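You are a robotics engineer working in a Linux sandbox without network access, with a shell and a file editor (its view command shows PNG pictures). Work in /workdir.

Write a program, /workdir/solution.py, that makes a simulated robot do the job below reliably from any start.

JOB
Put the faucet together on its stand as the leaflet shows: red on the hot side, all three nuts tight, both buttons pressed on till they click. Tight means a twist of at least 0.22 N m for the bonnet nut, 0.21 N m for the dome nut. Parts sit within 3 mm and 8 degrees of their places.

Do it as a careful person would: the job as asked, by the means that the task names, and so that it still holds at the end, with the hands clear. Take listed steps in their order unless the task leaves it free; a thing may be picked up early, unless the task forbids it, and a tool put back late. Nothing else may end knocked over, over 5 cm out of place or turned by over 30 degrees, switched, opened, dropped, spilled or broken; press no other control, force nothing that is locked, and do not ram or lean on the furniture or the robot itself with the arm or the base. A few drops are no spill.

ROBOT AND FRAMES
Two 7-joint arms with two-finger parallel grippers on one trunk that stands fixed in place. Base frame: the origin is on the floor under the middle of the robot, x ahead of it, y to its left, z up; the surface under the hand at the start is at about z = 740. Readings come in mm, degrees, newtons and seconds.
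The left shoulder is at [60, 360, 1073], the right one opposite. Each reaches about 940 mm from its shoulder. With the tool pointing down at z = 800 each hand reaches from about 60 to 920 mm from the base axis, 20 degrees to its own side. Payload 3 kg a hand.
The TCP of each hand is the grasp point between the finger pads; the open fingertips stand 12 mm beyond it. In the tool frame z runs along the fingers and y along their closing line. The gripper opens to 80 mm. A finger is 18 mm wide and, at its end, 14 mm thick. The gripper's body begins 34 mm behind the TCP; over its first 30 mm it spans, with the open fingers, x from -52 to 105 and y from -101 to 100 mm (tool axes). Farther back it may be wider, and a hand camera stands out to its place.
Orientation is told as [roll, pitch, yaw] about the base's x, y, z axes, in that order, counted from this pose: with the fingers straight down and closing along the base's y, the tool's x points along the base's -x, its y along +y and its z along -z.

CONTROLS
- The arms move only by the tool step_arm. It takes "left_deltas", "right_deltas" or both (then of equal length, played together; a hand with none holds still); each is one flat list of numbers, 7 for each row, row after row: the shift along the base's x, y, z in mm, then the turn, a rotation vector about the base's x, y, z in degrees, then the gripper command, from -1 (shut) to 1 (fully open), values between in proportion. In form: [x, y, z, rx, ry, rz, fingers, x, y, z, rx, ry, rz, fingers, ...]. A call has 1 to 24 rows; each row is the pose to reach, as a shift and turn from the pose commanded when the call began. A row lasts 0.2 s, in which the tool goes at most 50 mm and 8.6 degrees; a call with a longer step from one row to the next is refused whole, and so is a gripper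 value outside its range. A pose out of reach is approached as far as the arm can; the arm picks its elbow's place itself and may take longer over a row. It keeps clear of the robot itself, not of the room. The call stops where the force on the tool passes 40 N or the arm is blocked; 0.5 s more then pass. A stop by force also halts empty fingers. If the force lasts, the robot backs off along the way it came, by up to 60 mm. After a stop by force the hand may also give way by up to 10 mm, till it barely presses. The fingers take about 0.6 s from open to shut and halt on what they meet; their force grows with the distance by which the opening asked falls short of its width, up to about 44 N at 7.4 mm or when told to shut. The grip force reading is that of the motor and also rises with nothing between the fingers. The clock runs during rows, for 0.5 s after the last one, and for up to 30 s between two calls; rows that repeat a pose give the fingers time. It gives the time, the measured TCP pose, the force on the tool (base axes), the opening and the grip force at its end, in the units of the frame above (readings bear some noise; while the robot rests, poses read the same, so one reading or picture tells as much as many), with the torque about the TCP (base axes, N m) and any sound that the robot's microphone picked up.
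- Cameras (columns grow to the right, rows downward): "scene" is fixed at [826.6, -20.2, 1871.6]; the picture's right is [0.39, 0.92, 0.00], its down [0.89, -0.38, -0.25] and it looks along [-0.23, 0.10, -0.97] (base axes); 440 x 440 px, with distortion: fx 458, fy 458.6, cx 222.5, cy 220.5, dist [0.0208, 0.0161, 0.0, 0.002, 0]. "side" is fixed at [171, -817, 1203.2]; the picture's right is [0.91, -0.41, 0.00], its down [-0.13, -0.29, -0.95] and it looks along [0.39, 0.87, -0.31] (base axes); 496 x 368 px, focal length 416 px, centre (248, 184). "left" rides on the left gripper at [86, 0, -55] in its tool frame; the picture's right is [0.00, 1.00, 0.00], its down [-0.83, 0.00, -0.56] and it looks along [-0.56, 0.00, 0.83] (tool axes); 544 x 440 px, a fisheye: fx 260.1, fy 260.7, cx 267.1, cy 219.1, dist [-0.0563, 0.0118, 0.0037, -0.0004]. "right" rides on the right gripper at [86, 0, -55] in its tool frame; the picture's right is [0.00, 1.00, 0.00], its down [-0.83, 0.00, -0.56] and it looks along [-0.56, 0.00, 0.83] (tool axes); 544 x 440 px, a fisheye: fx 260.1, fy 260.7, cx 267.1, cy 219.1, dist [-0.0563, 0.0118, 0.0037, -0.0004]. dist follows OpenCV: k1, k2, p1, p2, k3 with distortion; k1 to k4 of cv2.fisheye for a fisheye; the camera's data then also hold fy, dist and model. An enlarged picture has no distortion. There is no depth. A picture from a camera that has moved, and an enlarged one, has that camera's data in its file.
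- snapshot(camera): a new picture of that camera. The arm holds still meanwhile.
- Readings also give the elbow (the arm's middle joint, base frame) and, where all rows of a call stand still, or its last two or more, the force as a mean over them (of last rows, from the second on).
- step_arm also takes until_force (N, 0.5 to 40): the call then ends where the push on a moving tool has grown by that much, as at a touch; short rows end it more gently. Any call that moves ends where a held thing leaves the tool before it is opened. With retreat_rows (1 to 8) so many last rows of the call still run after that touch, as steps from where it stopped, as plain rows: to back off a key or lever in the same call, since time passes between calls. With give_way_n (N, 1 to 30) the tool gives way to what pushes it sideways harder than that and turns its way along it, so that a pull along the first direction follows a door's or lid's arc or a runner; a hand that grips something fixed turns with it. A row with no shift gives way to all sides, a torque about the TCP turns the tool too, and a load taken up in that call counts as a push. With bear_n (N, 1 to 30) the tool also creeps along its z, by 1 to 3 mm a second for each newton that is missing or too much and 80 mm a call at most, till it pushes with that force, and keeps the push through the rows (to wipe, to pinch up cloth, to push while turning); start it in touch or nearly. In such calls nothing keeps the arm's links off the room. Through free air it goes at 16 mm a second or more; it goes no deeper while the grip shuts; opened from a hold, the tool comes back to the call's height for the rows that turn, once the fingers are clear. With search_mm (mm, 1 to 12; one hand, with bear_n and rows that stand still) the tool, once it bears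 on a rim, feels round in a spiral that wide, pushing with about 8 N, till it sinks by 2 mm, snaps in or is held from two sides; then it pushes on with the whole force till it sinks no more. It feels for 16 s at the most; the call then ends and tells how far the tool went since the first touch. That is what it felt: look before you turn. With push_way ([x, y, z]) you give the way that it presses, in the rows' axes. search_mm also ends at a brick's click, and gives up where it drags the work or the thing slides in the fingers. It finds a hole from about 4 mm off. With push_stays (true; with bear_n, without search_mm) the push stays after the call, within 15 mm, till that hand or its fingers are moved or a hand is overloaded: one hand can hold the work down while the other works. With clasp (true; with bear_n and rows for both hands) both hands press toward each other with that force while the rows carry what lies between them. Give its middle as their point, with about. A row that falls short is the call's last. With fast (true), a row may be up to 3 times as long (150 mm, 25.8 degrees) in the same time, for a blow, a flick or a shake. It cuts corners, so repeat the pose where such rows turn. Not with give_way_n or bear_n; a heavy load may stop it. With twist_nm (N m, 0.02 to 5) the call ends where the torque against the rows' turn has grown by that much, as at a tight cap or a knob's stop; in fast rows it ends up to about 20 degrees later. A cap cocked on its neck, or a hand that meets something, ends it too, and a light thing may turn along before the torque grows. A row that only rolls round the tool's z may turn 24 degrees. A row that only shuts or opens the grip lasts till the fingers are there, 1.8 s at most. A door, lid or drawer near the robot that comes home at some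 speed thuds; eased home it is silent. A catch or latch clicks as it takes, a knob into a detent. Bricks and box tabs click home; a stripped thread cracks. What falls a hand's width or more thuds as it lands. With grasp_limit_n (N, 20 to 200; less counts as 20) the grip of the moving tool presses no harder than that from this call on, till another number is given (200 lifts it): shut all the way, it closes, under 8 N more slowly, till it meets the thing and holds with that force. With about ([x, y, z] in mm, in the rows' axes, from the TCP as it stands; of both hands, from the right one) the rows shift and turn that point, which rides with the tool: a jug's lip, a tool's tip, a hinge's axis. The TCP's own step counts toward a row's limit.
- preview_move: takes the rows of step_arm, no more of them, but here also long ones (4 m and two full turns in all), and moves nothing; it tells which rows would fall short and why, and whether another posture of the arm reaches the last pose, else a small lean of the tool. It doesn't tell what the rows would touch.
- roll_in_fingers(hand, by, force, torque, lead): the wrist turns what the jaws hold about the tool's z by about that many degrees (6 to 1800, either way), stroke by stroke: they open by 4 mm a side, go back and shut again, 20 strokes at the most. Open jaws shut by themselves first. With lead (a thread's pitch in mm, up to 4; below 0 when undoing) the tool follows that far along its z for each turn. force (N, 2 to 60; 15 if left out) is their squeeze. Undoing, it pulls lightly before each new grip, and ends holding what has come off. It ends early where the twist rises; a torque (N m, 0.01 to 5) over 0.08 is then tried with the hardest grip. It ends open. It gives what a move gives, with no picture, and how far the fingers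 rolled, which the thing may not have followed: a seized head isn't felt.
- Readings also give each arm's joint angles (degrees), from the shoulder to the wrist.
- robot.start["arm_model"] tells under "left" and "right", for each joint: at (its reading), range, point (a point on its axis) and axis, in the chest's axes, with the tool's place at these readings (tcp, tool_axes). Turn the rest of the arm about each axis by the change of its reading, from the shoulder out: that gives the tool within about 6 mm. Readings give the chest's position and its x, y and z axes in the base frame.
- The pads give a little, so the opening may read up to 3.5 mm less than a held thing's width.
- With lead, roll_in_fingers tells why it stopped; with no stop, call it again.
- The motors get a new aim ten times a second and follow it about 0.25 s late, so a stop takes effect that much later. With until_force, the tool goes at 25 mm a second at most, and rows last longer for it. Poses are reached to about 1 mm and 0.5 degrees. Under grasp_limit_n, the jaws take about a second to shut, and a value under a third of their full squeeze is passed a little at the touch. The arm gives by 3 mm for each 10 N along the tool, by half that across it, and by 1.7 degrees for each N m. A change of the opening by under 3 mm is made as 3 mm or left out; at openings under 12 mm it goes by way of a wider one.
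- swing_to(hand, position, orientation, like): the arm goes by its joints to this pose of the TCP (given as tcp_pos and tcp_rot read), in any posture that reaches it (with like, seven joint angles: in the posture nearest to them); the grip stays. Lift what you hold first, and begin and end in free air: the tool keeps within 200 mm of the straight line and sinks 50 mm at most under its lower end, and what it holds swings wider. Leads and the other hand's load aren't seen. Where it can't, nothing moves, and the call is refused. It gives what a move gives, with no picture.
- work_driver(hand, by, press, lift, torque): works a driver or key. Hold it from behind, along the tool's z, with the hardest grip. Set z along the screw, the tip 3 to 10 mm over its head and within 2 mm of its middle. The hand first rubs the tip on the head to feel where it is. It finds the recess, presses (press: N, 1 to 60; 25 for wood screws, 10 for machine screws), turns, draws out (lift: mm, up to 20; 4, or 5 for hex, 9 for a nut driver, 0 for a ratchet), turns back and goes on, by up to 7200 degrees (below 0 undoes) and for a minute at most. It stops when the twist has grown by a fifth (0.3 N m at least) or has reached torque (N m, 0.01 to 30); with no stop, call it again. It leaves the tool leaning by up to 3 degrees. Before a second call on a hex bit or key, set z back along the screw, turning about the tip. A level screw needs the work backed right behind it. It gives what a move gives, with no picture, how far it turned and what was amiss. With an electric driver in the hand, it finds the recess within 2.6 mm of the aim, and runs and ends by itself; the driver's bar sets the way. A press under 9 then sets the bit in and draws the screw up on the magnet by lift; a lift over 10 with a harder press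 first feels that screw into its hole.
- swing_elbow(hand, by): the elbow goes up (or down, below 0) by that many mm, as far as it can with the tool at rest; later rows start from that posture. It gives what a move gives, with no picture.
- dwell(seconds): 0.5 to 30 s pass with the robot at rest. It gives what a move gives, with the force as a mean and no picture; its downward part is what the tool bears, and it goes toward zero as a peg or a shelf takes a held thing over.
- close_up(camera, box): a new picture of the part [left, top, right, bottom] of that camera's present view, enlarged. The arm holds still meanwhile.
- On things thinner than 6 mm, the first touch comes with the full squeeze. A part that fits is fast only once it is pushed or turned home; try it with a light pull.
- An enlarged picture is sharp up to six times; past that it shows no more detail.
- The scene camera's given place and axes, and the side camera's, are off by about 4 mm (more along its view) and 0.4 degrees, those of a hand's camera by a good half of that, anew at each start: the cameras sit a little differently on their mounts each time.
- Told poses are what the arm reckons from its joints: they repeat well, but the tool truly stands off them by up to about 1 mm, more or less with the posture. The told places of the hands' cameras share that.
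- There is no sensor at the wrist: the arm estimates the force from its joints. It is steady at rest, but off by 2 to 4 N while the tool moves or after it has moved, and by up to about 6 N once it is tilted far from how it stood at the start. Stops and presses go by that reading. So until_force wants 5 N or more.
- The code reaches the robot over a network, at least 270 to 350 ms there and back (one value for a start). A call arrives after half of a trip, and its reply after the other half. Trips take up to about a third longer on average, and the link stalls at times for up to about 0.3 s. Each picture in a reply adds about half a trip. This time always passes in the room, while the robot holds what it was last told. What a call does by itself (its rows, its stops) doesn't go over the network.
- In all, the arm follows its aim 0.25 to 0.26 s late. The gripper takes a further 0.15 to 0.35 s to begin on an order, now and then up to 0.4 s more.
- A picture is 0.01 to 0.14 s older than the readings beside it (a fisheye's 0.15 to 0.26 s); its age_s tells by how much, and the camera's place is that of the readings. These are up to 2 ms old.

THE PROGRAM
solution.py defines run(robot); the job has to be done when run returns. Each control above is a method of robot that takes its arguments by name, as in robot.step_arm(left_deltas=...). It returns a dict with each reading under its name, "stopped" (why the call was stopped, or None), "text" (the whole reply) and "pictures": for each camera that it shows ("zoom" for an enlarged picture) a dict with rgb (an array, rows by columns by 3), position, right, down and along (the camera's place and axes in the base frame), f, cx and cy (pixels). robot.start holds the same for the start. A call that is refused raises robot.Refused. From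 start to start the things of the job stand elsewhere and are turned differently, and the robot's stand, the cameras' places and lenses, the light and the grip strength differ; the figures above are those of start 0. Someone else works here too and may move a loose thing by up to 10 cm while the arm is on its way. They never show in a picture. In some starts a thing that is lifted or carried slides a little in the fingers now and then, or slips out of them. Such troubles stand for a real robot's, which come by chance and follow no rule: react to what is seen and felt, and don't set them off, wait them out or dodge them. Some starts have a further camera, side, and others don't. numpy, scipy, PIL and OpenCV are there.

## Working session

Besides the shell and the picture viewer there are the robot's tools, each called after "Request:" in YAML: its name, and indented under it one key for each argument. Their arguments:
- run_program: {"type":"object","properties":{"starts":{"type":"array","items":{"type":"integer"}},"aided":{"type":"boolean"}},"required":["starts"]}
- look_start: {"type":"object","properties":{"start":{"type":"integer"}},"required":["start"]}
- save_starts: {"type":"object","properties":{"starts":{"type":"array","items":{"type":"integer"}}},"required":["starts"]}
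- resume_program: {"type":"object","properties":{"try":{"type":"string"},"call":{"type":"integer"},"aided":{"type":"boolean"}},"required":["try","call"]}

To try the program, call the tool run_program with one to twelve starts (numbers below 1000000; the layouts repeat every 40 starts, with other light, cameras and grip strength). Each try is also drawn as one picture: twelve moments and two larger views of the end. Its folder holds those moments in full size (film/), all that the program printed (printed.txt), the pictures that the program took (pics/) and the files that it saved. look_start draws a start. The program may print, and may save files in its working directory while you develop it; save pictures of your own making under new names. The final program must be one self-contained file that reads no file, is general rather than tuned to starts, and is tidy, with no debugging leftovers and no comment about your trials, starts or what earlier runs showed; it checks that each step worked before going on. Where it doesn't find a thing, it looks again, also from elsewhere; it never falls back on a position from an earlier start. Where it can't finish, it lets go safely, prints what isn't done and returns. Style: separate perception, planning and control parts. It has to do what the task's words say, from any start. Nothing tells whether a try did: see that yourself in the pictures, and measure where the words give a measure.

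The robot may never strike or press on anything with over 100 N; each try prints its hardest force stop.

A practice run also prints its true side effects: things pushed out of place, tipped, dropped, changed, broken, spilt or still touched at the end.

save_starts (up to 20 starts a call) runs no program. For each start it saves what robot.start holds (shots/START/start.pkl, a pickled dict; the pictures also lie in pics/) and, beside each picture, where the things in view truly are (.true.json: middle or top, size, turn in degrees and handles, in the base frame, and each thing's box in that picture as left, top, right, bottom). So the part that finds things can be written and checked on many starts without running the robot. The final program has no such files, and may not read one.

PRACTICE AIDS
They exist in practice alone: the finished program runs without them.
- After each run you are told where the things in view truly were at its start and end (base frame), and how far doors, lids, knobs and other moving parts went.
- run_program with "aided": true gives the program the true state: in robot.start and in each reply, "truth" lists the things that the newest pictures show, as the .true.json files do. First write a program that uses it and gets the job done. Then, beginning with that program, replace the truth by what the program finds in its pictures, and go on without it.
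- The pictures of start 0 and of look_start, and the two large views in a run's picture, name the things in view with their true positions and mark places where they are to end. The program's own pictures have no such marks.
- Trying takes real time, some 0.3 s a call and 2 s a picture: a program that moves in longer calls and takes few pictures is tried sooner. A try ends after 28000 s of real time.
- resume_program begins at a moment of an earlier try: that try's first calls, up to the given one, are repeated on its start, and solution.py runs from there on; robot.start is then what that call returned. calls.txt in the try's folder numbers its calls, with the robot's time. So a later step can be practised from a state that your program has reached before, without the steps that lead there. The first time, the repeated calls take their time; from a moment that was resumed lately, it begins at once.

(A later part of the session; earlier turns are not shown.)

```bash
cd /workdir/dev; cat p5_control.py p6_job.py
```

```text
# ========================================================================= control

MOST_ROWS = 24


class Trouble(Exception):
    """Something didn't go as it should."""


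class Link:
    """The robot, with its newest readings."""

    def __init__(self, robot):
        self.robot, self.readings = robot, dict(robot.start)

    def call(self, name, **arguments):
        try:
            reply = getattr(self.robot, name)(**arguments)
        except self.robot.Refused as refusal:
            raise Trouble(f'{name} was refused: {refusal}') from refusal
        self.readings.update(reply)
        return reply


class Arm:
    """One arm with its gripper and its camera."""

    def __init__(self, link, side):
        self.link, self.side = link, side
        self.outward = 1 if side == 'left' else -1
        self.reach, self.camera = Reach(link.readings, side), Camera()
        self.aim = self.pose            # the pose last asked for
        self.commanded = self.pose      # the pose that the robot counts its rows from
        self.fingers = 1.0              # the gripper's command
        self.load = None                # the thing in the fingers, in the tool frame
        picture = link.readings['pictures'][side]
        self.lens = {key: picture[key] for key in ('f', 'cx', 'cy', 'dist')}
        self.picture_size = np.array(picture['rgb'].shape[1::-1])
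        self.eye = inverse(self.pose) @ pose_of_picture(picture)

    def reading(self, name):
        return np.array(self.link.readings[f'{self.side}_{name}'])

    @property
    def pose(self):
        angles = Rotation.from_euler('xyz', self.reading('tcp_rot'), degrees=True)
        return frame(self.reading('tcp_pos'), angles.as_matrix() @ TOOL_DOWN)

    @property
    def opening(self):
        return float(self.reading('opening'))

    @property
    def hand(self):
        return Thing(gripper(self.opening), self.pose)

    @property
    def held(self):
        return Thing(self.load.shape, self.pose @ self.load.pose)

    def rows(self, poses):
        origin = self.commanded
        return [float(number) for pose in poses for number in
                (*(pose - origin)[:3, 3], *rotvec_of(pose[:3, :3] @ origin[:3, :3].T), self.fingers)]

    def follow(self, poses, **options):
        """Go through the poses, a row each; tells why the arm stopped, if it did."""
        for first in range(0, len(poses), MOST_ROWS - 4):
            part = poses[first:first + MOST_ROWS - 4]
            reply = self.link.call('step_arm', **{f'{self.side}_deltas': self.rows(part)}, **options)
            self.aim = self.commanded = self.pose if reply['stopped'] else part[-1]
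            if reply['stopped']:
                return reply['stopped']
        return None

    def move(self, *goals, step=45.0):
        """Go straight to each goal in turn, through free air."""
        poses = [self.aim]
        for goal in goals:
            poses += self.reach.route(poses[-1], goal, step)
        stopped = self.follow(poses[1:])
        shift, twist = (self.pose - goals[-1])[:3, 3], rotvec_of(self.pose[:3, :3] @ goals[-1][:3, :3].T)
        if stopped or np.linalg.norm(shift) > 4 or np.linalg.norm(twist) > 3:
            raise Trouble(f'the {self.side} arm fell short of a pose ({stopped or "out of reach"}) {shift} {twist}')
        self.commanded = frame(self.aim[:3, 3] + 0.6 * shift, turn(0.6 * twist) @ self.aim[:3, :3])

    def travel(self, goal, step=45.0):
        """Go up, over everything on the table, and down to a goal."""
        height = max(travel_height(self.aim, self.load), travel_height(goal, self.load))
        way = [at_height(self.aim, height)] * bool(self.aim[2, 3] < height) + \
              [at_height(goal, height)] * bool(goal[2, 3] < height)
        self.move(*way, goal, step=step)

    def park(self):
        rest = tool_pose((380, 520 * self.outward, 1060))
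        if np.linalg.norm(self.aim - rest) > 10:
            self.travel(rest)

    def feel(self, shift, force=8.0, step=2.0):
        """Move by a shift till something is touched; tells whether something was."""
        start = self.aim
        stopped = self.follow(self.reach.route(start, shifted(start, shift), step), until_force=force)
        if stopped and 'line' in stopped:
            way = unit(shift)
            self.aim = self.commanded = shifted(start, way * (way @ (self.pose - start)[:3, 3]))
        return bool(stopped)

    def drive(self, tool, force):
        """Push the tool straight down to a pose, as far as a force takes it; tells how far it fell short."""
        rest = self.reading('force')[2]
        for _ in range(int((self.pose - tool)[2, 3] / 8) + 8):
            miss, spare = (tool - self.pose)[:3, 3], force - (self.reading('force')[2] - rest)
            if miss[2] > -0.5 or spare < 1:
                break
            depth = max(miss[2], -10 if spare > 5 else -0.4 * spare)
            if self.feel(np.append(np.clip(0.7 * miss[:2], -0.8, 0.8), depth), max(5.0, spare), 1.5):
                break
        log('    drive', (self.pose - tool)[:3, 3], self.reading('force'))
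        self.relax()
        return (self.pose - tool)[2, 3]

    def relax(self):
        """Stop pushing."""
        if np.linalg.norm((self.pose - self.aim)[:3, 3]) > 1:
            self.follow([frame(self.pose[:3, 3], self.aim[:3, :3])])

    def set_opening(self, width):
        """The fingers go to this opening during the next move."""
        self.fingers = float(np.clip(width / 40 - 1, -1, 1))

    def open(self, width):
        self.set_opening(width)
        self.load = None
        self.follow([self.aim])

    def shut(self, force=200.0):
        self.set_opening(0)
        self.follow([self.aim], grasp_limit_n=force)

    def grip(self, thing, width):
        """Shut the fingers on a thing."""
        self.shut()
        if not width - 4.5 < self.opening < width + 2.5:
            raise Trouble(f'the fingers missed the {thing.shape.name}')

    def close_up(self, box):
        box = np.clip(np.rint(box), 0, np.tile(self.picture_size, 2)).astype(int)
        reply = self.link.call('close_up', camera=self.side, box=box.tolist())
        return View(reply['pictures']['zoom'], self.camera, self.hand)

    def look(self, point, span):
        """A view of what lies within a span of a point."""
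        ray = carry(inverse(self.pose @ self.eye), point)
        angle = np.arctan2(np.hypot(*ray[:2]), ray[2])
        bent = angle * (1 + np.dot(self.lens['dist'], angle ** np.array([2, 4, 6, 8])))
        centre = np.array([self.lens['cx'], self.lens['cy']]) + self.lens['f'] * bent * unit(ray[:2])
        half = self.lens['f'] * np.clip(np.arctan2(span, np.linalg.norm(ray)), 0.15, 0.7)
        centre = np.clip(centre, half, self.picture_size - half)
        return self.close_up([*(centre - half), *(centre + half)])


# ============================================================================= job

class Job:
    def __init__(self, robot):
        self.link = Link(robot)
        self.arms = [Arm(self.link, side) for side in ('left', 'right')]
        self.scene = Scene()
        self.planner = Planner(self.scene, {arm.side: arm.reach for arm in self.arms})

    def arm(self, side):
        return self.arms[side == 'right']

    def other(self, arm):
        return self.arms[arm is self.arms[0]]

    # ---- looking

    def sweep(self, arm):
        """Views from above of the arm's half of the table."""
        self.other(arm).park()
        views = []
        for x, y, lean in ((500, 430, 12), (740, 430, 0), (720, 140, 0), (500, 140, 12)):
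            arm.travel(tool_pose((x, y * arm.outward, 1060), lean=lean))
            views.append(arm.look(carry(arm.pose, (38, 0, 125)), 102))
        arm.camera.table_colour = np.median([view.rgb[::4, ::4] for view in views], axis=(0, 1, 2))
        return views

    def calibrate(self, arm, guess):
        """Learn where the stand is for this hand, and how its camera sits, from six views."""
        self.other(arm).park()
        views = []
        for x, y, z, yaw in ((-50, 0, 190, 0), (40, 0, 130, 0), (0, -20, 130, 90), (0, 50, 190, 90),
                             (-40, 0, 130, 175), (20, 20, 190, 175)):
            pose = tool_pose(guess.position + (x, y * arm.outward, z), -yaw * arm.outward)
            if arm.reach.cost(pose) < np.inf:
                arm.travel(pose)
                views.append(arm.look(guess.position, 125))
        slid = [slide_onto_edges(about_middle(guess, turn(Z * yaw)), views, grid(X, Y, 8, 1)) for yaw in range(-4, 5, 2)]
        stand = fit(max(slid, key=lambda thing: thing.score), views, [5, 5, 0, 0, 0, 3], reach=6, camera=arm.camera)
        log('calibrated', arm.side, stand, len(views))
        if stand.score < 0.45:
            raise Trouble('the stand was not seen clearly')
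        self.scene.stand[arm.side] = stand.pose

    def survey(self):
        views = [view for arm in self.arms for view in self.sweep(arm)]
        if len(self.scene.stand) < 2:
            guesses = Mosaic(views).candidates(STAND, 1)
            if not guesses:
                raise Trouble('the stand was not found')
            for arm in self.arms[::-1]:
                self.calibrate(arm, guesses[0])
        self.scene.loose = []
        self.scene.take_stock('right', Mosaic(views))
        log('survey; missing', [shape.name for shape in self.scene.missing()], len(self.scene.furniture))

    def locate(self, arm, thing, views):
        """Refit a lying part to close views."""
        others = self.scene.around(arm.side, thing)
        if thing.shape is ROD:
            found = fit(thing, views, [1.5, 1.5, 0, 2, 2, 0], others, reach=4)
        else:
            found = refit(thing, views, others)
            if found.score < 0.55 or thing.shape.period:
                found = max(found, settle(variants(found), views, others, 4), key=lambda fitted: fitted.score - 0.03)
        0 and log('  locate', found, 'moved', found.position - thing.position)
        if found.score < 0.3:
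            raise Trouble(f'the {thing.shape.name} is not where it was')
        thing.pose = found.pose

    def measure_load(self, arm):
        """Refit the part in the fingers: as it was gripped or slid straight down, unless it has clearly moved more."""
        held = arm.held
        view = arm.look(held.middle, max(held.shape.radius, held.shape.height / 2) + 12)
        found = fit(held, [view], [0.1, 0.5, 1.5, 0, 0, 0], pivot=arm.pose)
        free = fit(found, [view], [1.5, 0.3, 1.5, 0.5, 4, 0.5], pivot=arm.pose)
        log('  in hand', found, 'shift', (inverse(arm.pose) @ found.pose - arm.load.pose)[:3, 3], 'free', free.score, show=(view, [found]))
        if free.score > found.score + 0.15 or held.shape.leans:
            found = free
        arm.load = Thing(held.shape, inverse(arm.pose) @ found.pose, found.score)

    # ---- taking and setting down

    def close_on(self, arm, thing, grasp):
        """Grip a thing, which the fingers centre between them."""
        arm.grip(thing, grasp.width)
        load = inverse(arm.pose) @ thing.pose
        load[1, 3] -= carry(load, grasp.pose[:3, 3])[1] if thing.shape.leans else load[1, 3]
        arm.load = Thing(thing.shape, load)
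        log('  gripped', arm.opening, arm.reading('gripper_force'))
        self.measure_load(arm)

    def pick(self, errand):
        """Take a part from where it lies; gives the arm that holds it."""
        arm, thing, grasp = self.arm(errand.side), errand.thing, errand.grasp
        planned, tool = thing.pose, thing.pose @ grasp.pose
        log('pick', thing, arm.side, 'yaw %.0f lean %.0f cost' % (heading(-tool[:3, 0]), 180 - tilt_of(tool)), errand.cost)

        def sight(views):
            views = [*views, arm.look(thing.middle, max(thing.shape.radius, thing.shape.height / 2) + 15)]
            self.locate(arm, thing, views)
            now = thing.pose @ grasp.pose if thing.shape.leans else shifted(tool, (thing.pose - planned)[:3, 3])
            if apart(now, tool) > 5 or np.linalg.norm(rotvec_of(now[:3, :3] @ tool[:3, :3].T)) > 10:
                raise Trouble(f'the {thing.shape.name} has moved')
            return views, now

        self.other(arm).park()
        arm.set_opening(grasp.opening)
        arm.travel(at_height(tool, travel_height(tool)))
        self.scene.review(arm.side, arm.look(thing.middle, 130))
        if thing not in self.scene.loose:
            raise Trouble(f'the {thing.shape.name} is not where it was')
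        views, aim = sight([])
        drop = max(thing.skin[:, 2].max() - lowest_point(aim, grasp.opening), 0) + 6
        arm.move(shifted(aim, Z * (drop + 15)), shifted(aim, Z * drop))
        views, aim = sight(views)
        arm.move(shifted(aim, Z * drop))
        if arm.feel(-Z * drop, 12, 4) and arm.pose[2, 3] > aim[2, 3] + 2.5:
            raise Trouble(f'the fingers met something beside the {thing.shape.name}')
        if not thing.shape.leans:
            sight(views)
        self.scene.loose.remove(thing)
        self.close_on(arm, thing, grasp)
        way_out = self.planner.way_out(arm.side, thing)
        if way_out.any():
            arm.move(shifted(arm.aim, Z * 2), shifted(arm.aim, Z * 2 + way_out), step=8)
        arm.move(shifted(arm.aim, Z * 30), step=15)
        return arm

    def set_down(self, arm):
        """Put the held part on a free spot of the table."""
        self.measure_load(arm)
        width = arm.opening + 2
        cost, pose = self.planner.resting_place(arm.side, arm.held, Grasp(inverse(arm.load.pose), width))
        if cost == np.inf:
            raise Trouble(f'there is no room for the {arm.load.shape.name}')
        log('set down at', pose[:3, 3])
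        arm.travel(shifted(pose, Z * 60) @ inverse(arm.load.pose))
        self.measure_load(arm)
        tool = pose @ inverse(arm.load.pose)
        arm.move(shifted(tool, Z * 8), step=20)
        arm.drive(shifted(tool, -Z * 3), 6)
        self.scene.loose.append(Thing(arm.load.shape, pose))
        arm.open(width + 10)
        arm.move(shifted(arm.aim, Z * 60), step=20)

    def hand_over(self, giver):
        """Pass the spout, held by its tube, to the other hand, which takes it by the hub; gives that arm."""
        taker, grasp = self.other(giver), plain_grasps(SPOUT)[0]
        self.measure_load(giver)
        cost, pose = self.planner.meeting(giver.side, Grasp(inverse(giver.load.pose), giver.opening))
        if cost == np.inf:
            raise Trouble('the hands can not meet')
        giver.travel(pose @ inverse(giver.load.pose))
        self.measure_load(giver)
        spout, views = giver.held, []
        taker.set_opening(grasp.opening)
        for distance in (90, 35):
            taker.travel(spout.pose @ grasp.pose @ frame(-Z * distance))
            views.append(taker.look(carry(spout.pose, (-20, 0, 30)), 70))
            spout = fit(spout, views, [2, 2, 2, 2, 2, 2], [giver.hand], 4)
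            log('  offered', spout, (inverse(giver.held.pose) @ spout.pose)[:3, 3], show=(views[-1], [spout], [giver.hand]))
        if spout.score < 0.3:
            raise Trouble('the spout was not seen in the other hand')
        tool = spout.pose @ grasp.pose
        taker.move(tool @ frame(-Z * 30), tool, step=10)
        taker.grip(spout, grasp.width)
        giver.open(giver.opening + 14)
        giver.move(giver.aim @ frame(-Z * 70), step=20)
        self.close_on(taker, spout, grasp)
        giver.park()
        return taker

    def fetch(self, step):
        """Take a step's part so that it can be put in its place; gives the arm that holds it."""
        for _ in range(6):
            shut_in = self.planner.shut_in() if step.shape is SPOUT else []
            errand = self.planner.shifting(shut_in)
            if errand is None:
                errand = self.planner.fetching(step)
                if errand:
                    arm = self.pick(errand)
                    return self.hand_over(arm) if step.shape is SPOUT else arm
                errand = self.planner.shifting([thing for thing in self.scene.loose if thing.shape is step.shape])
            if errand is None:
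                break
            self.set_down(self.pick(errand))
        raise Trouble(f'no hand can take the {step.shape.name}')

    # ---- putting on

    def height(self, arm):
        """Of the held part's foot over the deck."""
        return arm.held.position[2] - self.scene.stand[arm.side][2, 3]

    def tool_for(self, arm, goal, height):
        """The tool's pose that holds the part over its goal, with its foot at a height over the deck."""
        return at_height(goal, self.scene.stand[arm.side][2, 3] + height) @ inverse(arm.load.pose)

    def align(self, arm, goal, height):
        tool = self.tool_for(arm, goal, height)
        for _ in range(5):
            arm.move(shifted(tool, Z * 4), tool, step=4)
            if apart(arm.held.pose, goal) < 0.35:
                break
        log('  aligned', _, (arm.pose - tool)[:3, 3], rotvec_of((inverse(goal) @ arm.held.pose)[:3, :3]))

    def sink(self, arm, goal, height, force):
        """Push the held part down to a height, as far as a force takes it; tells the height that it got to."""
        return height + arm.drive(self.tool_for(arm, goal, height), force)

    def hover(self, arm, step):
        """Carry the held part over its place and check it there; gives its goal."""
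        cost, goal = self.planner.goal(arm.side, step, Grasp(inverse(arm.load.pose), arm.opening))
        if cost == np.inf:
            raise Trouble(f'the {step.shape.name} is held so that it can not be put on')
        arm.travel(self.tool_for(arm, goal, step.entry + 10))
        self.measure_load(arm)
        return goal

    def press(self, step, force):
        """Press on a part with the fingertips; tells how far above its proper height it stays."""
        cost, *plan = self.planner.pressing(step)
        if cost == np.inf:
            raise Trouble(f'there is no room to press the {step.shape.name}')
        arm, tool = self.arm(plan[0]), plan[1]
        self.other(arm).park()
        arm.set_opening(step.straddle)
        arm.travel(shifted(tool, Z * 75))
        arm.move(shifted(tool, Z * (step.release - step.place[2] + 10)), step=15)
        proud = arm.drive(shifted(tool, -Z * 4), force) - 4
        arm.move(shifted(tool, Z * 75))
        log('  pressed', step.title, arm.side, proud)
        return proud

    def screw(self, arm, step, lowest):
        """Turn a nut down, a quarter turn at a time, till it is tight."""
        start, width = arm.aim, arm.opening
        for stroke in range(24):
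            def at(angle):
                return at_height(start, max(start[2, 3] - 0.5 - 1.5 * (stroke * 90 + 45 + angle) / 360, lowest)) @ \
                    frame(rotation=turn(Z * angle))
            arm.open(width + 9)
            arm.move(at(-45))
            arm.shut()
            twists = []
            for angle in range(-30, 46, 15):
                arm.follow([at(angle - 7.5), at(angle)])
                lag = rotvec_of(at(angle)[:3, :3].T @ arm.pose[:3, :3])[2]
                twists.append((float(arm.reading('wrist_torque')[2]), -lag))
            log('  stroke', stroke, arm.opening, ' '.join('%.2f/%.1f' % t for t in twists), [(t['centre'][2], t['yaw']) for t in ROBOT.last.get('truth', []) if 'nut' in t['name'] and np.hypot(*(t['centre'] - arm.pose[:3, 3])[:2]) < 10])
            if np.mean([t[0] for t in twists]) > 0.25:
                return


def run(robot):
    Job(robot).survey()
```

```bash
cd /workdir/dev; cat p3_perception.py
```

```text
# ====================================================================== perception

EDGE_CONTRAST = 1.6     # grey levels a pixel: weaker slopes are grain


class Camera:
    """What has been learned about a hand's camera."""

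    def __init__(self):
        self.mount = frame()                        # its true place in the frame that it is told to have
        self.table_colour = np.full(3, 128.0)


def pose_of_picture(picture):
    return frame(picture['position'], np.stack([picture[key] for key in ('right', 'down', 'along')], 1))


class View:
    """An enlarged picture (so without distortion), with the hand that took it."""

    def __init__(self, picture, camera, hand=None):
        self.rgb = picture['rgb'].astype(np.float32)
        self.told = pose_of_picture(picture)
        self.focal, self.centre = picture['f'], np.array([picture['cx'], picture['cy']])
        self.camera, self.hand = camera, hand
        self.size = np.array(self.rgb.shape[1::-1])

    @property
    def pose(self):
        return self.told @ self.camera.mount

    @property
    def eye(self):
        return self.pose[:3, 3]

    @cached_property
    def smooth(self):
        return cv2.GaussianBlur(self.rgb, (0, 0), 0.9)

    @cached_property
    def slopes(self):
        soft = cv2.GaussianBlur(self.rgb, (0, 0), 1.5)
        return [cv2.Sobel(soft, -1, dx, 1 - dx, scale=1 / 8) for dx in (1, 0)]

    @cached_property
    def colours(self):
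        """How much each pixel is of each colour, judged against the green table."""
        r, g, b = np.log((cv2.GaussianBlur(self.rgb, (0, 0), 1.2) + 8) / (self.camera.table_colour + 8)).T
        warm, cool, light = (r - g).T, (b - g).T, np.maximum(np.maximum(r, g), b).T
        red = ramp(warm + 0.8 * np.minimum(cool, 0), 0.3, 0.55)
        blue = ramp(cool - warm, 0.25, 0.5)
        brass = ramp(-cool, 0.17, 0.33) * (1 - red)
        black = ramp(-light, 0.7, 1.0) * (1 - brass) * (1 - red) * (1 - blue)
        plain = np.clip(1 - red - blue - brass - black, 0, 1)
        grey = ramp(warm + 0.3 * cool, 0.0, 0.13) * plain
        maps = dict(red=red, blue=blue, brass=brass, black=black,
                    pale=np.maximum(grey, ramp(light, 0.15, 0.5) * plain),
                    white=grey * ramp(light, -0.1, 0.15), dark=grey * ramp(-light, 0.05, 0.25) + black,
                    green=plain - grey)
        return {name: np.ascontiguousarray(value, np.float32) for name, value in maps.items()}

    def project(self, points):
        """The pixels of points of the base frame, and the size of a pixel there."""
        local = carry(inverse(self.pose), points)
        depth = np.maximum(local[..., 2:], 1e-3)
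        return self.centre + self.focal * local[..., :2] / depth, depth[..., 0] / self.focal

    def margin(self, pixels):
        return np.minimum(pixels, self.size - 1 - pixels).min(-1)

    def shows(self, point, margin=10):
        return self.margin(self.project(point)[0]) > margin

    def hidden(self, points, screens, owner=None):
        """Which of the points lie behind one of the screens, the thing that they belong to, or the hand."""
        steps = np.geomspace(0.8, 130, 36)[None, :, None]
        rays = points[:, None] + steps * unit(self.eye - points)[:, None]
        blocked = np.zeros(len(points), bool)
        for thing in screens:
            blocked |= (thing.distance(rays) < 0.05 * steps[..., 0] - 0.5).any(1)
        if owner is not None:
            blocked |= (owner.distance(rays) < -0.25).any(1)
        if self.hand is not None:
            local = carry(inverse(self.hand.pose), rays)
            blocked |= np.min([solid.distance(local) for solid in self.hand.shape.solids[:7]], axis=(0, 2)) < 0.5
        return blocked


def sample(image, pixels):
    pixels = np.clip(pixels, -1e4, 1e4).astype(np.float32)
    return cv2.remap(image, pixels[..., 0], pixels[..., 1], cv2.INTER_LINEAR, borderMode=cv2.BORDER_REPLICATE)


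class Trace:
    """The visible edges of a thing, as they should lie in one view."""

    def __init__(self, view, thing, screens=()):
        self.view = view
        points, tangents = thing.shape.outline(carry(inverse(thing.pose), view.eye))
        seen = view.margin(view.project(carry(thing.pose, points))[0]) > 4
        seen[seen] = ~view.hidden(carry(thing.pose, points[seen]), screens, thing)
        self.own, self.tangents = points[seen], tangents[seen]
        self.place(thing.pose)

    def place(self, pose):
        self.points = carry(pose, self.own)
        self.pixels, self.scale = self.view.project(self.points)
        self.along = unit(self.view.project(self.points + 0.1 * self.tangents @ pose[:3, :3].T)[0] - self.pixels)
        self.normals = np.stack([-self.along[:, 1], self.along[:, 0]], 1)
        # How far each edge moves across itself in the picture (in mm at its depth) as its point moves.
        camera = self.view.pose[:3, :3]
        slant = np.sum(self.normals * (self.pixels - self.view.centre), 1) / self.view.focal
        self.pull = np.column_stack([self.normals, -slant]) @ camera.T

    def measure(self, reach):
        """How far (mm) across each edge the picture's own edge lies, and whether there is one."""
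        span = max(2.0, reach / np.median(self.scale))
        steps = np.arange(-np.ceil(span) - 1.5, np.ceil(span) + 1.6, 0.5)
        across = self.pixels[:, None] + self.normals[:, None] * steps[None, :, None]
        profile = sum(sample(self.view.smooth, across + k * self.along[:, None]) for k in (-2, -1, 0, 1, 2)) / 5
        slope = np.linalg.norm(profile[:, 2:] - profile[:, :-2], axis=2) / np.sqrt(3)
        before, middle, after = slope[:, :-2], slope[:, 1:-1], slope[:, 2:]
        steps = steps[2:-2]
        peaks = np.sqrt(middle) * (middle >= np.maximum(before, after)) * np.exp(-0.5 * (steps / span) ** 2)
        pick = np.arange(len(peaks)), peaks.argmax(1)
        bend = np.minimum(before[pick] - 2 * middle[pick] + after[pick], -1e-6)
        offset = steps[pick[1]] + 0.25 * (before[pick] - after[pick]) / bend
        return offset * self.scale, (peaks[pick] > 0) & (middle[pick] > EDGE_CONTRAST)

    def agreement(self):
        """For each point, how well an edge of the picture lies on it: 0 to 1."""
        offset, found = self.measure(0.8)
        return found * np.exp(-0.5 * (offset / np.maximum(0.35, 0.6 * self.scale)) ** 2)

    def support(self, shifts):
        """The summed strength of the picture's edges under the trace, for each shift of the thing."""
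        pixels = self.view.project(self.points + shifts[:, None])[0]
        slope = sum(sample(image, pixels) * self.normals[:, k, None] for k, image in enumerate(self.view.slopes))
        return np.tanh(np.linalg.norm(slope, axis=2) / 8).sum(1)


def traces_of(thing, views, screens=()):
    return [trace for trace in (Trace(view, thing, screens) for view in views) if len(trace.own) >= 8]


def small_move(change):
    return frame(change[:3], turn(change[3:]))


def levers(pull, arms, axes):
    return np.hstack([pull @ axes, np.radians(np.cross(arms, pull)) @ axes])


def fit(thing, views, slack, screens=(), reach=2.5, pivot=None, camera=None):
    """The thing moved till its edges lie on the pictures' edges; its score tells how well they do.

    slack is how far it may plausibly be off: three shifts and three turns in the pivot's frame.
    Given a camera (the one that took the views), its mount is fitted along with the thing.
    """
    slack = np.maximum(np.concatenate([slack, [2.5, 2.5, 2.5, 0.3, 0.3, 0.3] if camera else []]), 1e-3)
    change, result = np.zeros(len(slack)), Thing(thing.shape, thing.pose)
    pivot = frame(thing.position) if pivot is None else pivot
    traces = traces_of(result, views, screens)
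    for round_, now in enumerate(np.geomspace(reach, 0.5, 8)):
        if round_ == 4:
            traces = traces_of(result, views, screens)
        if not traces:
            return result
        rows, misses, weights, tolerances = [], [], [], []
        for trace in traces:
            offset, found = trace.measure(now)
            row = levers(trace.pull, trace.points - pivot[:3, 3], pivot[:3, :3])
            if camera:
                row = np.hstack([row, -levers(trace.pull, trace.points - trace.view.eye, trace.view.pose[:3, :3])])
            rows.append(row)
            misses.append(offset)
            weights.append(found * min(1.0, 30 / len(offset)) / (0.06 + 0.3 * trace.scale) ** 2)
            tolerances.append(np.maximum(now / 3, 0.4 * trace.scale))
        rows, misses, weights, tolerances = map(np.concatenate, (rows, misses, weights, tolerances))
        step = np.zeros(len(slack))
        for _ in range(6):
            trust = weights / (1 + ((misses - rows @ step) / tolerances) ** 2)
            step = np.linalg.solve(rows.T @ (rows * trust[:, None]) + np.diag(slack ** -2.0),
                                   rows.T @ (trust * misses) - change / slack ** 2)
        change += step
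        result.pose = pivot @ small_move(change[:6]) @ inverse(pivot) @ thing.pose
        if camera:
            camera.mount = small_move(change[6:])
        for trace in traces:
            trace.place(result.pose)
    agreement = np.concatenate([trace.agreement() for trace in traces])
    result.score = agreement.sum() / max(len(agreement), 30)
    return result


def slide_onto_edges(thing, views, shifts, screens=()):
    """The thing at that one of the shifts where the most edges lie under its own."""
    traces = traces_of(thing, views, screens)
    if not traces:
        return Thing(thing.shape, thing.pose)
    support = sum(trace.support(shifts) for trace in traces) / max(30, sum(len(trace.own) for trace in traces))
    return Thing(thing.shape, shifted(thing.pose, shifts[support.argmax()]), support.max())


def grid(first, second, span, spacing):
    """Shifts that fill a square along two directions."""
    ticks = np.arange(-span, span + 1e-6, spacing)
    return (ticks[:, None, None] * first + ticks[None, :, None] * second).reshape(-1, 3)


def paint_score(thing, views, screens=()):
    """How well the colours in the views suit the thing: about 1 at best."""
    total = 0.0
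    for colour, weight, points in thing.shape.paint:
        points = carry(thing.pose, points[::len(points) // 80 + 1])
        values = []
        for view in views:
            pixels = view.project(points)[0]
            seen = (view.margin(pixels) > 1) & ~view.hidden(points, screens)
            values.append(sample(view.colours[colour], pixels[None])[0][seen])
        values = np.concatenate(values)
        total += weight * (values.mean() if len(values) else 0.0)
    return total


class Mosaic:
    """The views' colours, laid out on level planes as if seen from straight above."""

    low, high, spacing = np.array([240.0, -760.0]), np.array([1060.0, 760.0]), 2.5

    def __init__(self, views):
        self.views = views
        ticks = [np.arange(a, b, self.spacing) for a, b in zip(self.low, self.high)]
        self.cells = np.stack(np.meshgrid(*ticks, [0.0], indexing='ij'), -1)[:, :, 0]
        self.planes = {}

    def layer(self, colour, z):
        z = 8 * round(z / 8)
        if z not in self.planes:
            cells, looks = self.cells + Z * z, []
            for view in self.views:
                pixels = view.project(cells)[0].astype(np.float32)
                weight = ramp(view.margin(pixels), 0, 15) * unit(view.eye - cells)[..., 2] ** 10
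                looks.append((view, pixels, weight.astype(np.float32)))
            self.planes[z] = looks
        looks = self.planes[z]
        return sum(sample(view.colours[colour], pixels) * weight for view, pixels, weight in looks) / \
            np.maximum(sum(weight for _, _, weight in looks), 1e-6)

    @cached_property
    def table(self):
        """The cells that lie over the table."""
        green = cv2.morphologyEx((self.layer('green', TABLE_Z) > 0.4).astype(np.uint8), cv2.MORPH_OPEN, np.ones((9, 9)))
        if not green.any():
            return green == 0
        return cv2.fillConvexPoly(green, cv2.convexHull(cv2.findNonZero(green)), 1) > 0

    def candidates(self, shape, count, known=(), floor=TABLE_Z):
        """The poses on a level floor, clear of known things, at which the colours suit the shape best."""
        best = np.full(self.cells.shape[:2], -np.inf)
        chosen, poses = np.zeros(best.shape, int), []
        height = carry(shape.rests[0], shape.middle)[2]
        layers = {colour: self.layer(colour, floor + height) for colour in {entry[0] for entry in shape.paint}}
        for rest in shape.rests:
            for yaw in np.arange(0, shape.period, 5) if shape.period > 90 else [0]:
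                pose = frame(rotation=turn(Z * yaw)) @ shifted(rest, -carry(rest, shape.middle) * (X + Y))
                score = sum(cv2.filter2D(layer, -1, self.kernel(shape, pose, colour), borderType=cv2.BORDER_CONSTANT)
                            for colour, layer in layers.items())
                chosen[score > best] = len(poses)
                best = np.maximum(best, score)
                poses.append(pose)
        best[~self.table] = -np.inf
        for thing in known:
            skin = thing.skin[thing.skin[:, 2] > floor + 1]
            cells = np.rint((skin[:, :2] - self.low) / self.spacing).astype(int)
            cells = cells[np.all((cells >= 0) & (cells < best.shape), 1)]
            taken = np.zeros(best.shape, np.uint8)
            taken[tuple(cells.T)] = 1
            best[cv2.morphologyEx(taken, cv2.MORPH_CLOSE, np.ones((3, 3), np.uint8)) > 0] -= 0.5
        found = []
        for _ in range(count):
            cell = np.unravel_index(best.argmax(), best.shape)
            if best[cell] < 0.15:
                break
            found.append(Thing(shape, shifted(poses[chosen[cell]], self.cells[cell] + Z * floor), best[cell]))
            best[np.linalg.norm(self.cells - self.cells[cell], axis=2) < min(shape.radius + 4, 30)] = -np.inf
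        return found

    def kernel(self, shape, pose, colour):
        entries = [(weight, np.rint(carry(pose, points)[:, :2] / self.spacing).astype(int))
                   for name, weight, points in shape.paint if name == colour]
        half = np.max([np.abs(cells).max(0) for _, cells in entries], axis=0)
        kernel = np.zeros(2 * half + 1, np.float32)
        for weight, cells in entries:
            np.add.at(kernel, tuple((cells + half).T), weight / len(cells))
        return kernel


def facing(views, thing, count=3):
    """Those of the views that show a thing best."""
    shown = [view for view in views if view.shows(thing.middle)]
    return sorted(shown, key=lambda view: np.linalg.norm(view.eye - thing.middle))[:count]


def about_middle(thing, rotation):
    middle = thing.middle
    return Thing(thing.shape, frame(middle) @ frame(rotation=rotation) @ frame(-middle) @ thing.pose)


def rested(thing):
    """A long thing raised or lowered till it touches the table."""
    return Thing(thing.shape, shifted(thing.pose, Z * (TABLE_Z - thing.skin[:, 2].min())))


def variants(guess):
    """The turns and leans that the colours alone can't tell from a guess."""
    shape = guess.shape
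    if shape.period <= 90:
        return [about_middle(guess, turn(Z * shape.period * k / 3)) for k in range(3 if shape.period else 1)]
    yaws = (0, -3, 3) if shape is SPOUT or shape.period < 360 else (0, -3, 3, 180, 177, 183)
    things = [about_middle(guess, turn(Z * yaw)) for yaw in yaws]
    if shape is PLATE:
        leans = [X * a for a in (-8, 8)] + [Y * a for a in (-20, -10, 10, 20)]
        things += [rested(about_middle(thing, turn(thing.pose[:3, :3] @ lean))) for thing in things for lean in leans]
    if shape is SPOUT:
        things += [rested(about_middle(thing, turn(np.cross(thing.pose[:3, 0], Z) * a)))
                   for thing in things for a in (-9, 9)]
    return things


def refit(thing, views, screens=(), reach=2.5):
    """A lying thing fitted to the views; its score is the product of its edges' and its colours'."""
    shape = thing.shape
    lean = 5 if shape.leans else 0
    rise = 3 if shape.leans else 1.0 * (len(views) > 1)
    thing = fit(thing, views, [4, 4, rise, lean, lean, 6 if shape.period else 0], screens, reach)
    if shape.paint:
        thing.score *= ramp(paint_score(thing, views, screens), 0.0, 0.45)
    return thing


def settle(guesses, views, screens=(), spread=6):
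    """The best fit that lies near one of the guesses."""
    slid = [slide_onto_edges(guess, views, grid(X, Y, spread, 1.2), screens) for guess in guesses]
    slid.sort(key=lambda thing: -thing.score)
    return max((refit(thing, views, screens) for thing in slid[:4]), key=lambda thing: thing.score)


def overlap(a, b):
    return max(np.mean(b.distance(a.skin) < -1), np.mean(a.distance(b.skin) < -1)) > 0.15


def recognise(wanted, mosaic, known, least=0.3, floor=TABLE_Z):
    """The wanted shapes (with their numbers) as far as the mosaic's views show them clear of known things."""
    fits = []
    for shape, number in wanted.items():
        for guess in mosaic.candidates(shape, number + 3, known, floor):
            views = facing(mosaic.views, guess)
            if views:
                fits.append(settle(variants(guess), views, known))
    found = []
    for thing in sorted(fits, key=lambda thing: -thing.score):
        if thing.score > least and sum(other.shape is thing.shape for other in found) < wanted[thing.shape] \
                and not any(overlap(thing, other) for other in [*known, *found]):
            found.append(thing)
    return found


class Scene:
    """What is known to be on the table."""

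    def __init__(self):
        self.stand = {}         # its pose as each hand sees it
        self.furniture = []     # the leaflet, the rack and the rod's holder
        self.loose = []         # the parts that lie about
        self.built = []         # the parts on the stand, in its frame

    def assembly(self, side):
        stand = self.stand[side]
        return [Thing(STAND, stand)] + [Thing(part.shape, stand @ part.pose) for part in self.built]

    def things(self, side, without=None):
        return [thing for thing in self.assembly(side) + self.furniture + self.loose if thing is not without]

    def around(self, side, thing, span=150):
        """The other things that may hide one."""
        return [other for other in self.things(side, thing) if other.distance(thing.middle) < span]

    def missing(self, held=()):
        """The parts whose places aren't known, with their numbers."""
        known = [thing.shape for thing in [*self.loose, *self.built, *held]]
        return {shape: number - known.count(shape) for shape, number in LOOSE_PARTS.items()
                if number > known.count(shape)}

    def take_stock(self, side, mosaic):
        """Find the furniture and the parts that are still unknown."""
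        if GASKET in self.missing():
            self.loose += recognise({GASKET: 1}, mosaic, self.things(side), floor=TABLE_Z + RACK.height)
        have = [thing.shape for thing in self.furniture]
        self.furniture += recognise({shape: 1 for shape in (LEAFLET, RACK, HOLDER) if shape not in have},
                                    mosaic, self.things(side))
        if ROD not in [thing.shape for thing in self.loose + self.built]:
            self.loose += [Thing(ROD, holder.pose @ frame(ROD_SOCKET)) for holder in self.furniture
                           if holder.shape is HOLDER]
        self.loose += recognise(self.missing(), mosaic, self.things(side))

    def review(self, side, view):
        """Forget the parts that a view shows to be gone, and look in it for the missing ones."""
        count = len(self.loose)
        for thing in [thing for thing in self.loose if thing.shape is not ROD]:
            others = self.around(side, thing)
            spots = carry(thing.pose, thing.shape.paint[0][2][::7])
            if view.shows(spots, 15).all() and view.hidden(spots, others).mean() < 0.2:
                if refit(thing, [view], others).score < 0.2 and settle([thing], [view], others).score < 0.25:
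                    self.loose.remove(thing)
        if len(self.loose) < count:
            self.loose += recognise(self.missing(), Mosaic([view]), self.things(side), 0.45)
```

```bash
cd /workdir/dev; cat harness.py build.py off.py viz.py data.py t16.py t10.py x1.py x2.py lib.py; ls /workdir /workdir/runs
```

```text
# ---- dev harness
import pickle, io, base64, zlib, time
from PIL import Image
np.set_printoptions(precision=2, suppress=True, linewidth=200)
SHAPES = {s.name: s for s in [STAND, ROD, HOLDER, RACK, LEAFLET, *LOOSE_PARTS]}
class Counted:
    def __init__(s, robot, n=0): s.r, s.n, s.start, s.Refused, s.last = robot, n, robot.start, robot.Refused, robot.start
    def __getattr__(s, k):
        def f(**a):
            s.n += 1; r = getattr(s.r, k)(**a); s.last = r
            for t in r.get('truth', []): pass
            if 'sound' in r.get('text', '').lower() or 'click' in r.get('text', '') or 'thud' in r.get('text', ''): print('   [%d] heard:' % s.n, extra(r))
            return r
        return f
def extra(r):
    return ' | '.join(l[:260] for l in r['text'].split('\n') if not l.startswith(('clock', 'left_', 'right_', 'chest', 'left joints', 'right joints')))
ROBOT = None; SHOWN = [0]
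def fmt(a):
    if isinstance(a, Thing): return '%s@%s y%.1f t%.1f s%.2f' % (a.shape.name, a.position.round(1), heading(a.pose[:, 0]), tilt_of(a.pose), a.score)
    if isinstance(a, (float, np.floating)): return '%.2f' % a
    return str(a)
def log(*a, show=None):
    print('[%d]' % ROBOT.n, *map(fmt, a))
    if show:
        view, things = show[:2]; im = view.rgb.astype(np.uint8).copy()
        for t in things:
            for u in Trace(view, t, show[2] if len(show) > 2 else ()).pixels: cv2.circle(im, tuple((u * 16).astype(int).tolist()), 12, (255, 0, 255), -1, cv2.LINE_AA, 4)
        Image.fromarray(im).save('v%03d.jpg' % ROBOT.n, quality=88)
class P(pickle.Pickler):
    def persistent_id(s, o):
        if isinstance(o, Shape): return o.name
        if isinstance(o, Link): return 'link'
        if isinstance(o, type) and o.__module__ == Link.__module__: return 'class ' + o.__name__
class U(pickle.Unpickler):
    def persistent_load(s, k): return s.link if k == 'link' else globals()[k[6:]] if k.startswith('class ') else SHAPES[k]
def save(job, name, **more):
    with open('ck_%s_%d.pkl' % (name, ROBOT.n), 'wb') as f: P(f).dump((ROBOT.n, {k: v for k, v in job.__dict__.items() if k != 'views'}, more))
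    print('[%d] checkpoint %s' % (ROBOT.n, name))
def begin(robot):
    global ROBOT
    ROBOT = Counted(robot)
    if not CHECKPOINT: return Job(ROBOT), {}
    u = U(io.BytesIO(base64.b64decode(CHECKPOINT))); u.link = Link(ROBOT); n, d, more = u.load()
    ROBOT.n = n; job = Job.__new__(Job); job.__dict__.update(d)
    job.planner = Planner(job.scene, {a.side: a.reach for a in job.arms})
    for a in job.arms: a.__dict__.setdefault('commanded', a.aim)
    return job, more
def state(arm, tag=''):
    r = ROBOT.last
    print('[%d]' % ROBOT.n, tag, 'F', arm.reading('force'), 'T', arm.reading('wrist_torque'), 'o', arm.opening, extra(r).replace("the force on the tool changed by as much as was asked; the commanded pose now lies on the row's line, as far along as the tool got", 'F'))
def side(job, name=None, half=70, up=35):
    p = SIDE; c = job.scene.stand['right'][:3, 3] + Z * up; q = carry(inverse(pose_of_picture(p)), c); u = np.array([p['cx'], p['cy']]) + p['f'] * q[:2] / q[2]; h = p['f'] * half / q[2]
    r = ROBOT.close_up(camera='side', box=[int(x) for x in (*(u - h), *(u + h))]); Image.fromarray(r['pictures']['zoom']['rgb']).save('s%03d.jpg' % ROBOT.n, quality=88)
    print('[%d] side' % ROBOT.n, [(t['name'], t['centre'], t['yaw'], t['tilt'], t['foot_top_z']) for t in r.get('truth', []) if (name is None or name in t['name']) and np.hypot(t['centre'][0] - c[0], t['centre'][1] - c[1]) < 70])
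SIDE = dict(position=np.array([171, -817, 1203.2]), right=np.array([0.91, -0.41, 0.00]), down=np.array([-0.13, -0.29, -0.95]), along=np.array([0.39, 0.87, -0.31]), f=416, cx=248, cy=184)
def rel(job, arm, t=''):
    r = inverse(job.scene.stand[arm.side]) @ (arm.held.pose if arm.load else arm.pose)
    state(arm, '%s h %s y%.1f' % (t, r[:3, 3], heading(r[:, 0])))
def go(job, arm, d, r=(0, 0, 0), **kw):
    arm.link.call('step_arm', **{arm.side + '_deltas': [float(v) for k in (.33, .66, 1, 1, 1) for v in (*(k * np.array(d)), *(k * np.array(r)), arm.fingers)]}, **kw); rel(job, arm, str(d))
    arm.aim = arm.commanded = frame(arm.commanded[:3, 3] + d, turn(np.array(r, float)) @ arm.commanded[:3, :3])
    if ROBOT.last['stopped']: arm.aim = arm.commanded = arm.pose

def fetch(job, step):
    arm = job.fetch(step); goal = job.hover(arm, step); job.align(arm, goal, step.entry + 1.5); return arm, goal
def leave(job, arm, step):
    arm.open(GRIPS[step.shape][1] + 9); side(job, step.shape.name.split()[-1]); arm.move(shifted(arm.aim, Z * 70)); job.scene.built.append(step.part)
import glob,sys,base64
d='/workdir/dev/'
src=''.join(open(f).read().rstrip()+'\n\n\n' for f in sorted(glob.glob(d+'p[0-9]_*.py')))
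ck=''
if len(sys.argv)>2:
    f=glob.glob('/workdir/runs/%s_*/ck_%s_*.pkl'%(sys.argv[2],sys.argv[3]))[0]; print(f)
    ck=base64.b64encode(open(f,'rb').read()).decode()
open('/workdir/solution.py','w').write(src+open(d+'harness.py').read()+'CHECKPOINT=%r\n'%ck+open(d+sys.argv[1]).read())
from viz import *
import lib,pickle,glob,data
np.set_printoptions(precision=2,suppress=True,linewidth=200)
SHAPES={s.name:s for s in [STAND,ROD,HOLDER,RACK,LEAFLET,*LOOSE_PARTS]}
class U(pickle.Unpickler):
    def persistent_load(s,k): return None if k=='link' else getattr(lib,k[6:]) if k.startswith('class ') else SHAPES[k]
def ck(run,name):
    n,d,more=U(open(glob.glob('/workdir/runs/%s*/ck_%s_*.pkl'%(run,name))[0],'rb')).load()
    job=Job.__new__(Job); job.__dict__.update(d); job.planner=Planner(job.scene,{a.side:a.reach for a in job.arms}); return job,more
lib.log=lambda *a,**k: print(*a)
from lib import *
from PIL import Image
def overlay(view,things,screens=(),crop=None,size=None,gamma=1):
    im=(255*(view.rgb/255)**(1/gamma)).astype(np.uint8)
    pts=[Trace(view,t,screens).pixels for t in things]
    allp=np.vstack(pts) if pts and sum(map(len,pts)) else np.array([[0,0],[543,543.]])
    if crop is None: x0,y0,w=0,0,im.shape[1]
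    else:
        c=(allp.min(0)+allp.max(0))/2; w=(allp.max(0)-allp.min(0)).max()*crop; x0,y0=c-w/2
    size=size or int(w); k=size/w
    im=cv2.warpAffine(im,np.array([[k,0,-x0*k],[0,k,-y0*k]],float),(size,size),flags=cv2.INTER_CUBIC)
    for P in pts:
        for u in P: cv2.circle(im,tuple((((u-[x0,y0])*k)*16).astype(int).tolist()),10,(255,0,255),-1,cv2.LINE_AA,4)
    return im
def sheet(ims,cols,out='/tmp/m1.png'):
    h,w=ims[0].shape[:2]; rows=(len(ims)+cols-1)//cols; M=np.zeros((rows*h,cols*w,3),np.uint8)
    for k,im in enumerate(ims): M[k//cols*h:k//cols*h+h,k%cols*w:k%cols*w+w]=cv2.resize(im,(w,h))
    Image.fromarray(M).save(out)
def ortho(view,pose,half,size=600,z=0,gamma=1.3,step=10):
    t=np.linspace(-half,half,size); xx,yy=np.meshgrid(t,-t)
    P=carry(pose,np.stack([xx,yy,xx*0+z],-1)); im=sample(view.rgb,view.project(P)[0]); im=(255*(im/255)**(1/gamma)).astype(np.uint8)
    for g in np.arange(-200,201,step):
        if abs(g)<half:
            for h in np.arange(-200,201,step):
                u=int(round((g+half)/(2*half)*(size-1))); v=int(round((half-h)/(2*half)*(size-1)))
                cv2.circle(im,(u,v),2 if g==0 or h==0 else 1,(255,0,255),-1)
    return im
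import json,glob,numpy as np
from PIL import Image
def pic(path):
    p=json.load(open(path[:-4]+'.json'))
    for k in ('position','right','down','along'): p[k]=np.array(p[k])
    p['rgb']=np.array(Image.open(path).convert('RGB')); return p
def load(start,run='010'):
    d=f'/workdir/runs/{run}_start{start}'; idx=json.load(open(d+'/index.json')); fs=sorted(glob.glob(d+'/pics/*_zoom.png'))
    assert len(fs)==len(idx),(len(fs),len(idx))
    for e,f in zip(idx,fs): e['pic']=pic(f)
    return idx
STARTS=[4,5,9,11,14,16,17,18,19]
def scene(s):
    import pickle, lib
    cal=pickle.load(open('/workdir/dev/cal.pkl','rb'))[s]
    idx=load(s); cams={h:lib.Camera() for h in('left','right')}
    for h in cams: cams[h].mount=cal['mount'][h]; cams[h].table_colour=cal['table'][h]
    T={}
    for e in idx:
        e['view']=lib.View(e['pic'],cams[e['hand']],lib.Thing(lib.gripper(80),lib.frame(e['tcp'],np.array(e['R']))))
        for t in e['truth']: T[(t['name'],tuple(t['centre']))]=t
    return idx,list(T.values()),lib.Thing(lib.STAND,cal['stand'])
def truth_of(e,T):
    return min((t for t in T if t['name']==e['tag']),key=lambda t:np.hypot(t['centre'][0]-e['tcp'][0],t['centre'][1]-e['tcp'][1]))
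from off import *
import time
job,_=ck('031','cartridges'); P=job.planner
for step in STEPS[6:]:
    t=time.time(); e=P.fetching(step); how='direct'
    if step.shape is SPOUT: print('shut in',[x.shape.name for x in P.shut_in()])
    if not e: e=P.shifting([x for x in job.scene.loose if x.shape is step.shape]); how='shift'
    tool=e.thing.pose@e.grasp.pose; pr=P.pressing(step) if step.top else (0,0,np.eye(4))
    print(step.title,how,e.side,'%.1f'%e.cost,'yaw %.0f lean %.0f'%(heading(-tool[:3,0]),180-tilt_of(tool)),'press %.1f'%pr[0],pr[1],'%.0f'%heading(-pr[2][:3,0]),'%.1fs'%(time.time()-t))
    job.scene.loose.remove(e.thing); job.scene.built.append(step.part)
from viz import *
import data,sys,time
np.set_printoptions(precision=1,suppress=True,linewidth=200)
NM={'deck gasket':'gasket','faucet spout':'spout','faucet handle':'handle','red index button':'red button','blue index button':'blue button'}
for s in map(int,sys.argv[1:]):
    idx,T,st=data.scene(s); V=[e['view'] for e in idx if e['tag']=='survey']; t0=time.time()
    M=Mosaic(V); known=[st]
    known+=recognise({LEAFLET:1},M,known,0.1)
    known+=recognise({GASKET:1},M,known,floor=758)
    known+=recognise({RACK:1,HOLDER:1},M,known,0.2)
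    known+=recognise({k:v for k,v in LOOSE_PARTS.items() if k is not GASKET},M,known,0.15)
    out=[]
    for th in known[1:]:
        c=[t for t in T if NM.get(t['name'],t['name'])==th.shape.name]
        if c:
            t=min(c,key=lambda t:np.linalg.norm(th.middle-t['centre'])); d=np.linalg.norm((th.middle-t["centre"])[:2])
            ex=''
            if th.shape in(GASKET,PLATE): ex=' yaw%.0f tilt%.0f/%d'%(wrap(heading(th.pose[:,0])-90-t['yaw']),tilt_of(th.pose),t['tilt'])
            (d>7 or th.score<.45) and out.append("%s %.2f d%.0f%s"%(th.shape.name,th.score,d,ex))
        else: out.append('%s %.2f %s %.0f'%(th.shape.name,th.score,th.position[:2].round(),heading(th.pose[:,0])))
    print(s,len(known),'t%.0f'%(time.time()-t0),'; '.join(out))
    sheet([overlay(v,known,size=500) for v in V],4,f'/tmp/s{s}.png')
def run(robot):
    job,_=begin(robot)
    step=Step('plate',PLATE,(0,0,33.5),75,'')
    arm,thing,grasp,goal=job.plan(step); job.pick(arm,thing,grasp); job.hover(arm,step,goal)
    job.align(arm,goal,65); save(job,'hover',arm=arm,goal=goal)
    for k in range(6):
        go(job,arm,(0,0,-7))
        if job.height(arm)<34 or arm.reading('force')[2]>30: break
    for d in ((1.5,0,0),(-3,0,0),(1.5,0,0),(0,1.5,0),(0,-3,0),(0,1.5,0)): go(job,arm,d)
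    job.measure_load(arm); side(job,'plate')
    go(job,arm,(0,0,-5)); go(job,arm,(0,0,-3)); arm.open(63); side(job,'plate')
def run(robot):
    job,m=begin(robot)
    for y in (51,-51):
        step=Step('nut',BONNET,(0,y,21.5),73,'',45); arm,goal=fetch(job,step)
        log('sank',job.sink(arm,goal,10,8)); job.screw(arm,step.place,40); leave(job,arm,step)
    save(job,'nuts')
import glob,os
_d=os.path.dirname(os.path.abspath(__file__))
for _f in sorted(glob.glob(_d+'/p[0-9]_*.py')): exec(compile(open(_f).read(),_f,'exec'))
/workdir:
dev
mont.py
pics
runs
shots
solution.py
start0
truth.py

/workdir/runs:
002_start0
003_start0
004_start0
005_start0
006_start0
007_start0
008_start20000
009_start0
010_start1
010_start11
010_start14
010_start16
010_start17
010_start18
010_start19
010_start4
010_start5
010_start9
011_start0
012_start0
013_start0
014_start0
015_start0
016_start0
017_start0
018_start0
019_start0
020_start0
021_start0
022_start0
023_start0
024_start0
025_start0
026_start0
027_start0
028_start0
029_start0
030_start0
031_start0
032_start0
```

```bash
cd /workdir; ls runs/031_start0 runs/031_start0/film runs/012_start0 | head -80; ls pics | head; cat truth.py; cat mont.py
```

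```text
runs/012_start0:
calls.txt
ck_survey_44.pkl
film
film.png
pics
printed.txt
solution.py

runs/031_start0:
calls.txt
ck_cartridges_207.pkl
film
film.png
pics
printed.txt
s126.jpg
s152.jpg
s179.jpg
s206.jpg
solution.py
v116.jpg
v119.jpg
v137.jpg
v140.jpg
v163.jpg
v166.jpg
v191.jpg
v194.jpg
v218.jpg
v221.jpg

runs/031_start0/film:
00_183s.png
01_193s.png
02_215s.png
03_228s.png
04_240s.png
05_255s.png
06_286s.png
07_301s.png
08_317s.png
09_334s.png
10_372s.png
11_381s.png
import json,numpy as np
def load(i):
    th={}
    for c in ['scene','left','right','side']:
        try: t=json.load(open(f'/workdir/shots/{i}/pics/000_{c}.true.json'))['things']
        except Exception: continue
        for x in t: th[(x['name'],tuple(x['centre']))]=x
    return [th[k] for k in sorted(th)]
import sys
from PIL import Image
def montage(files,out,cols,scale=1.0):
    ims=[Image.open(f).convert('RGB') for f in files]
    w=max(i.width for i in ims); h=max(i.height for i in ims)
    rows=(len(ims)+cols-1)//cols
    M=Image.new('RGB',(w*cols,h*rows))
    for k,i in enumerate(ims): M.paste(i,((k%cols)*w,(k//cols)*h))
    if scale!=1: M=M.resize((int(M.width*scale),int(M.height*scale)),Image.LANCZOS)
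    M.save(out)
if __name__=='__main__':
    montage(sys.argv[4:],sys.argv[1],int(sys.argv[2]),float(sys.argv[3]))
```

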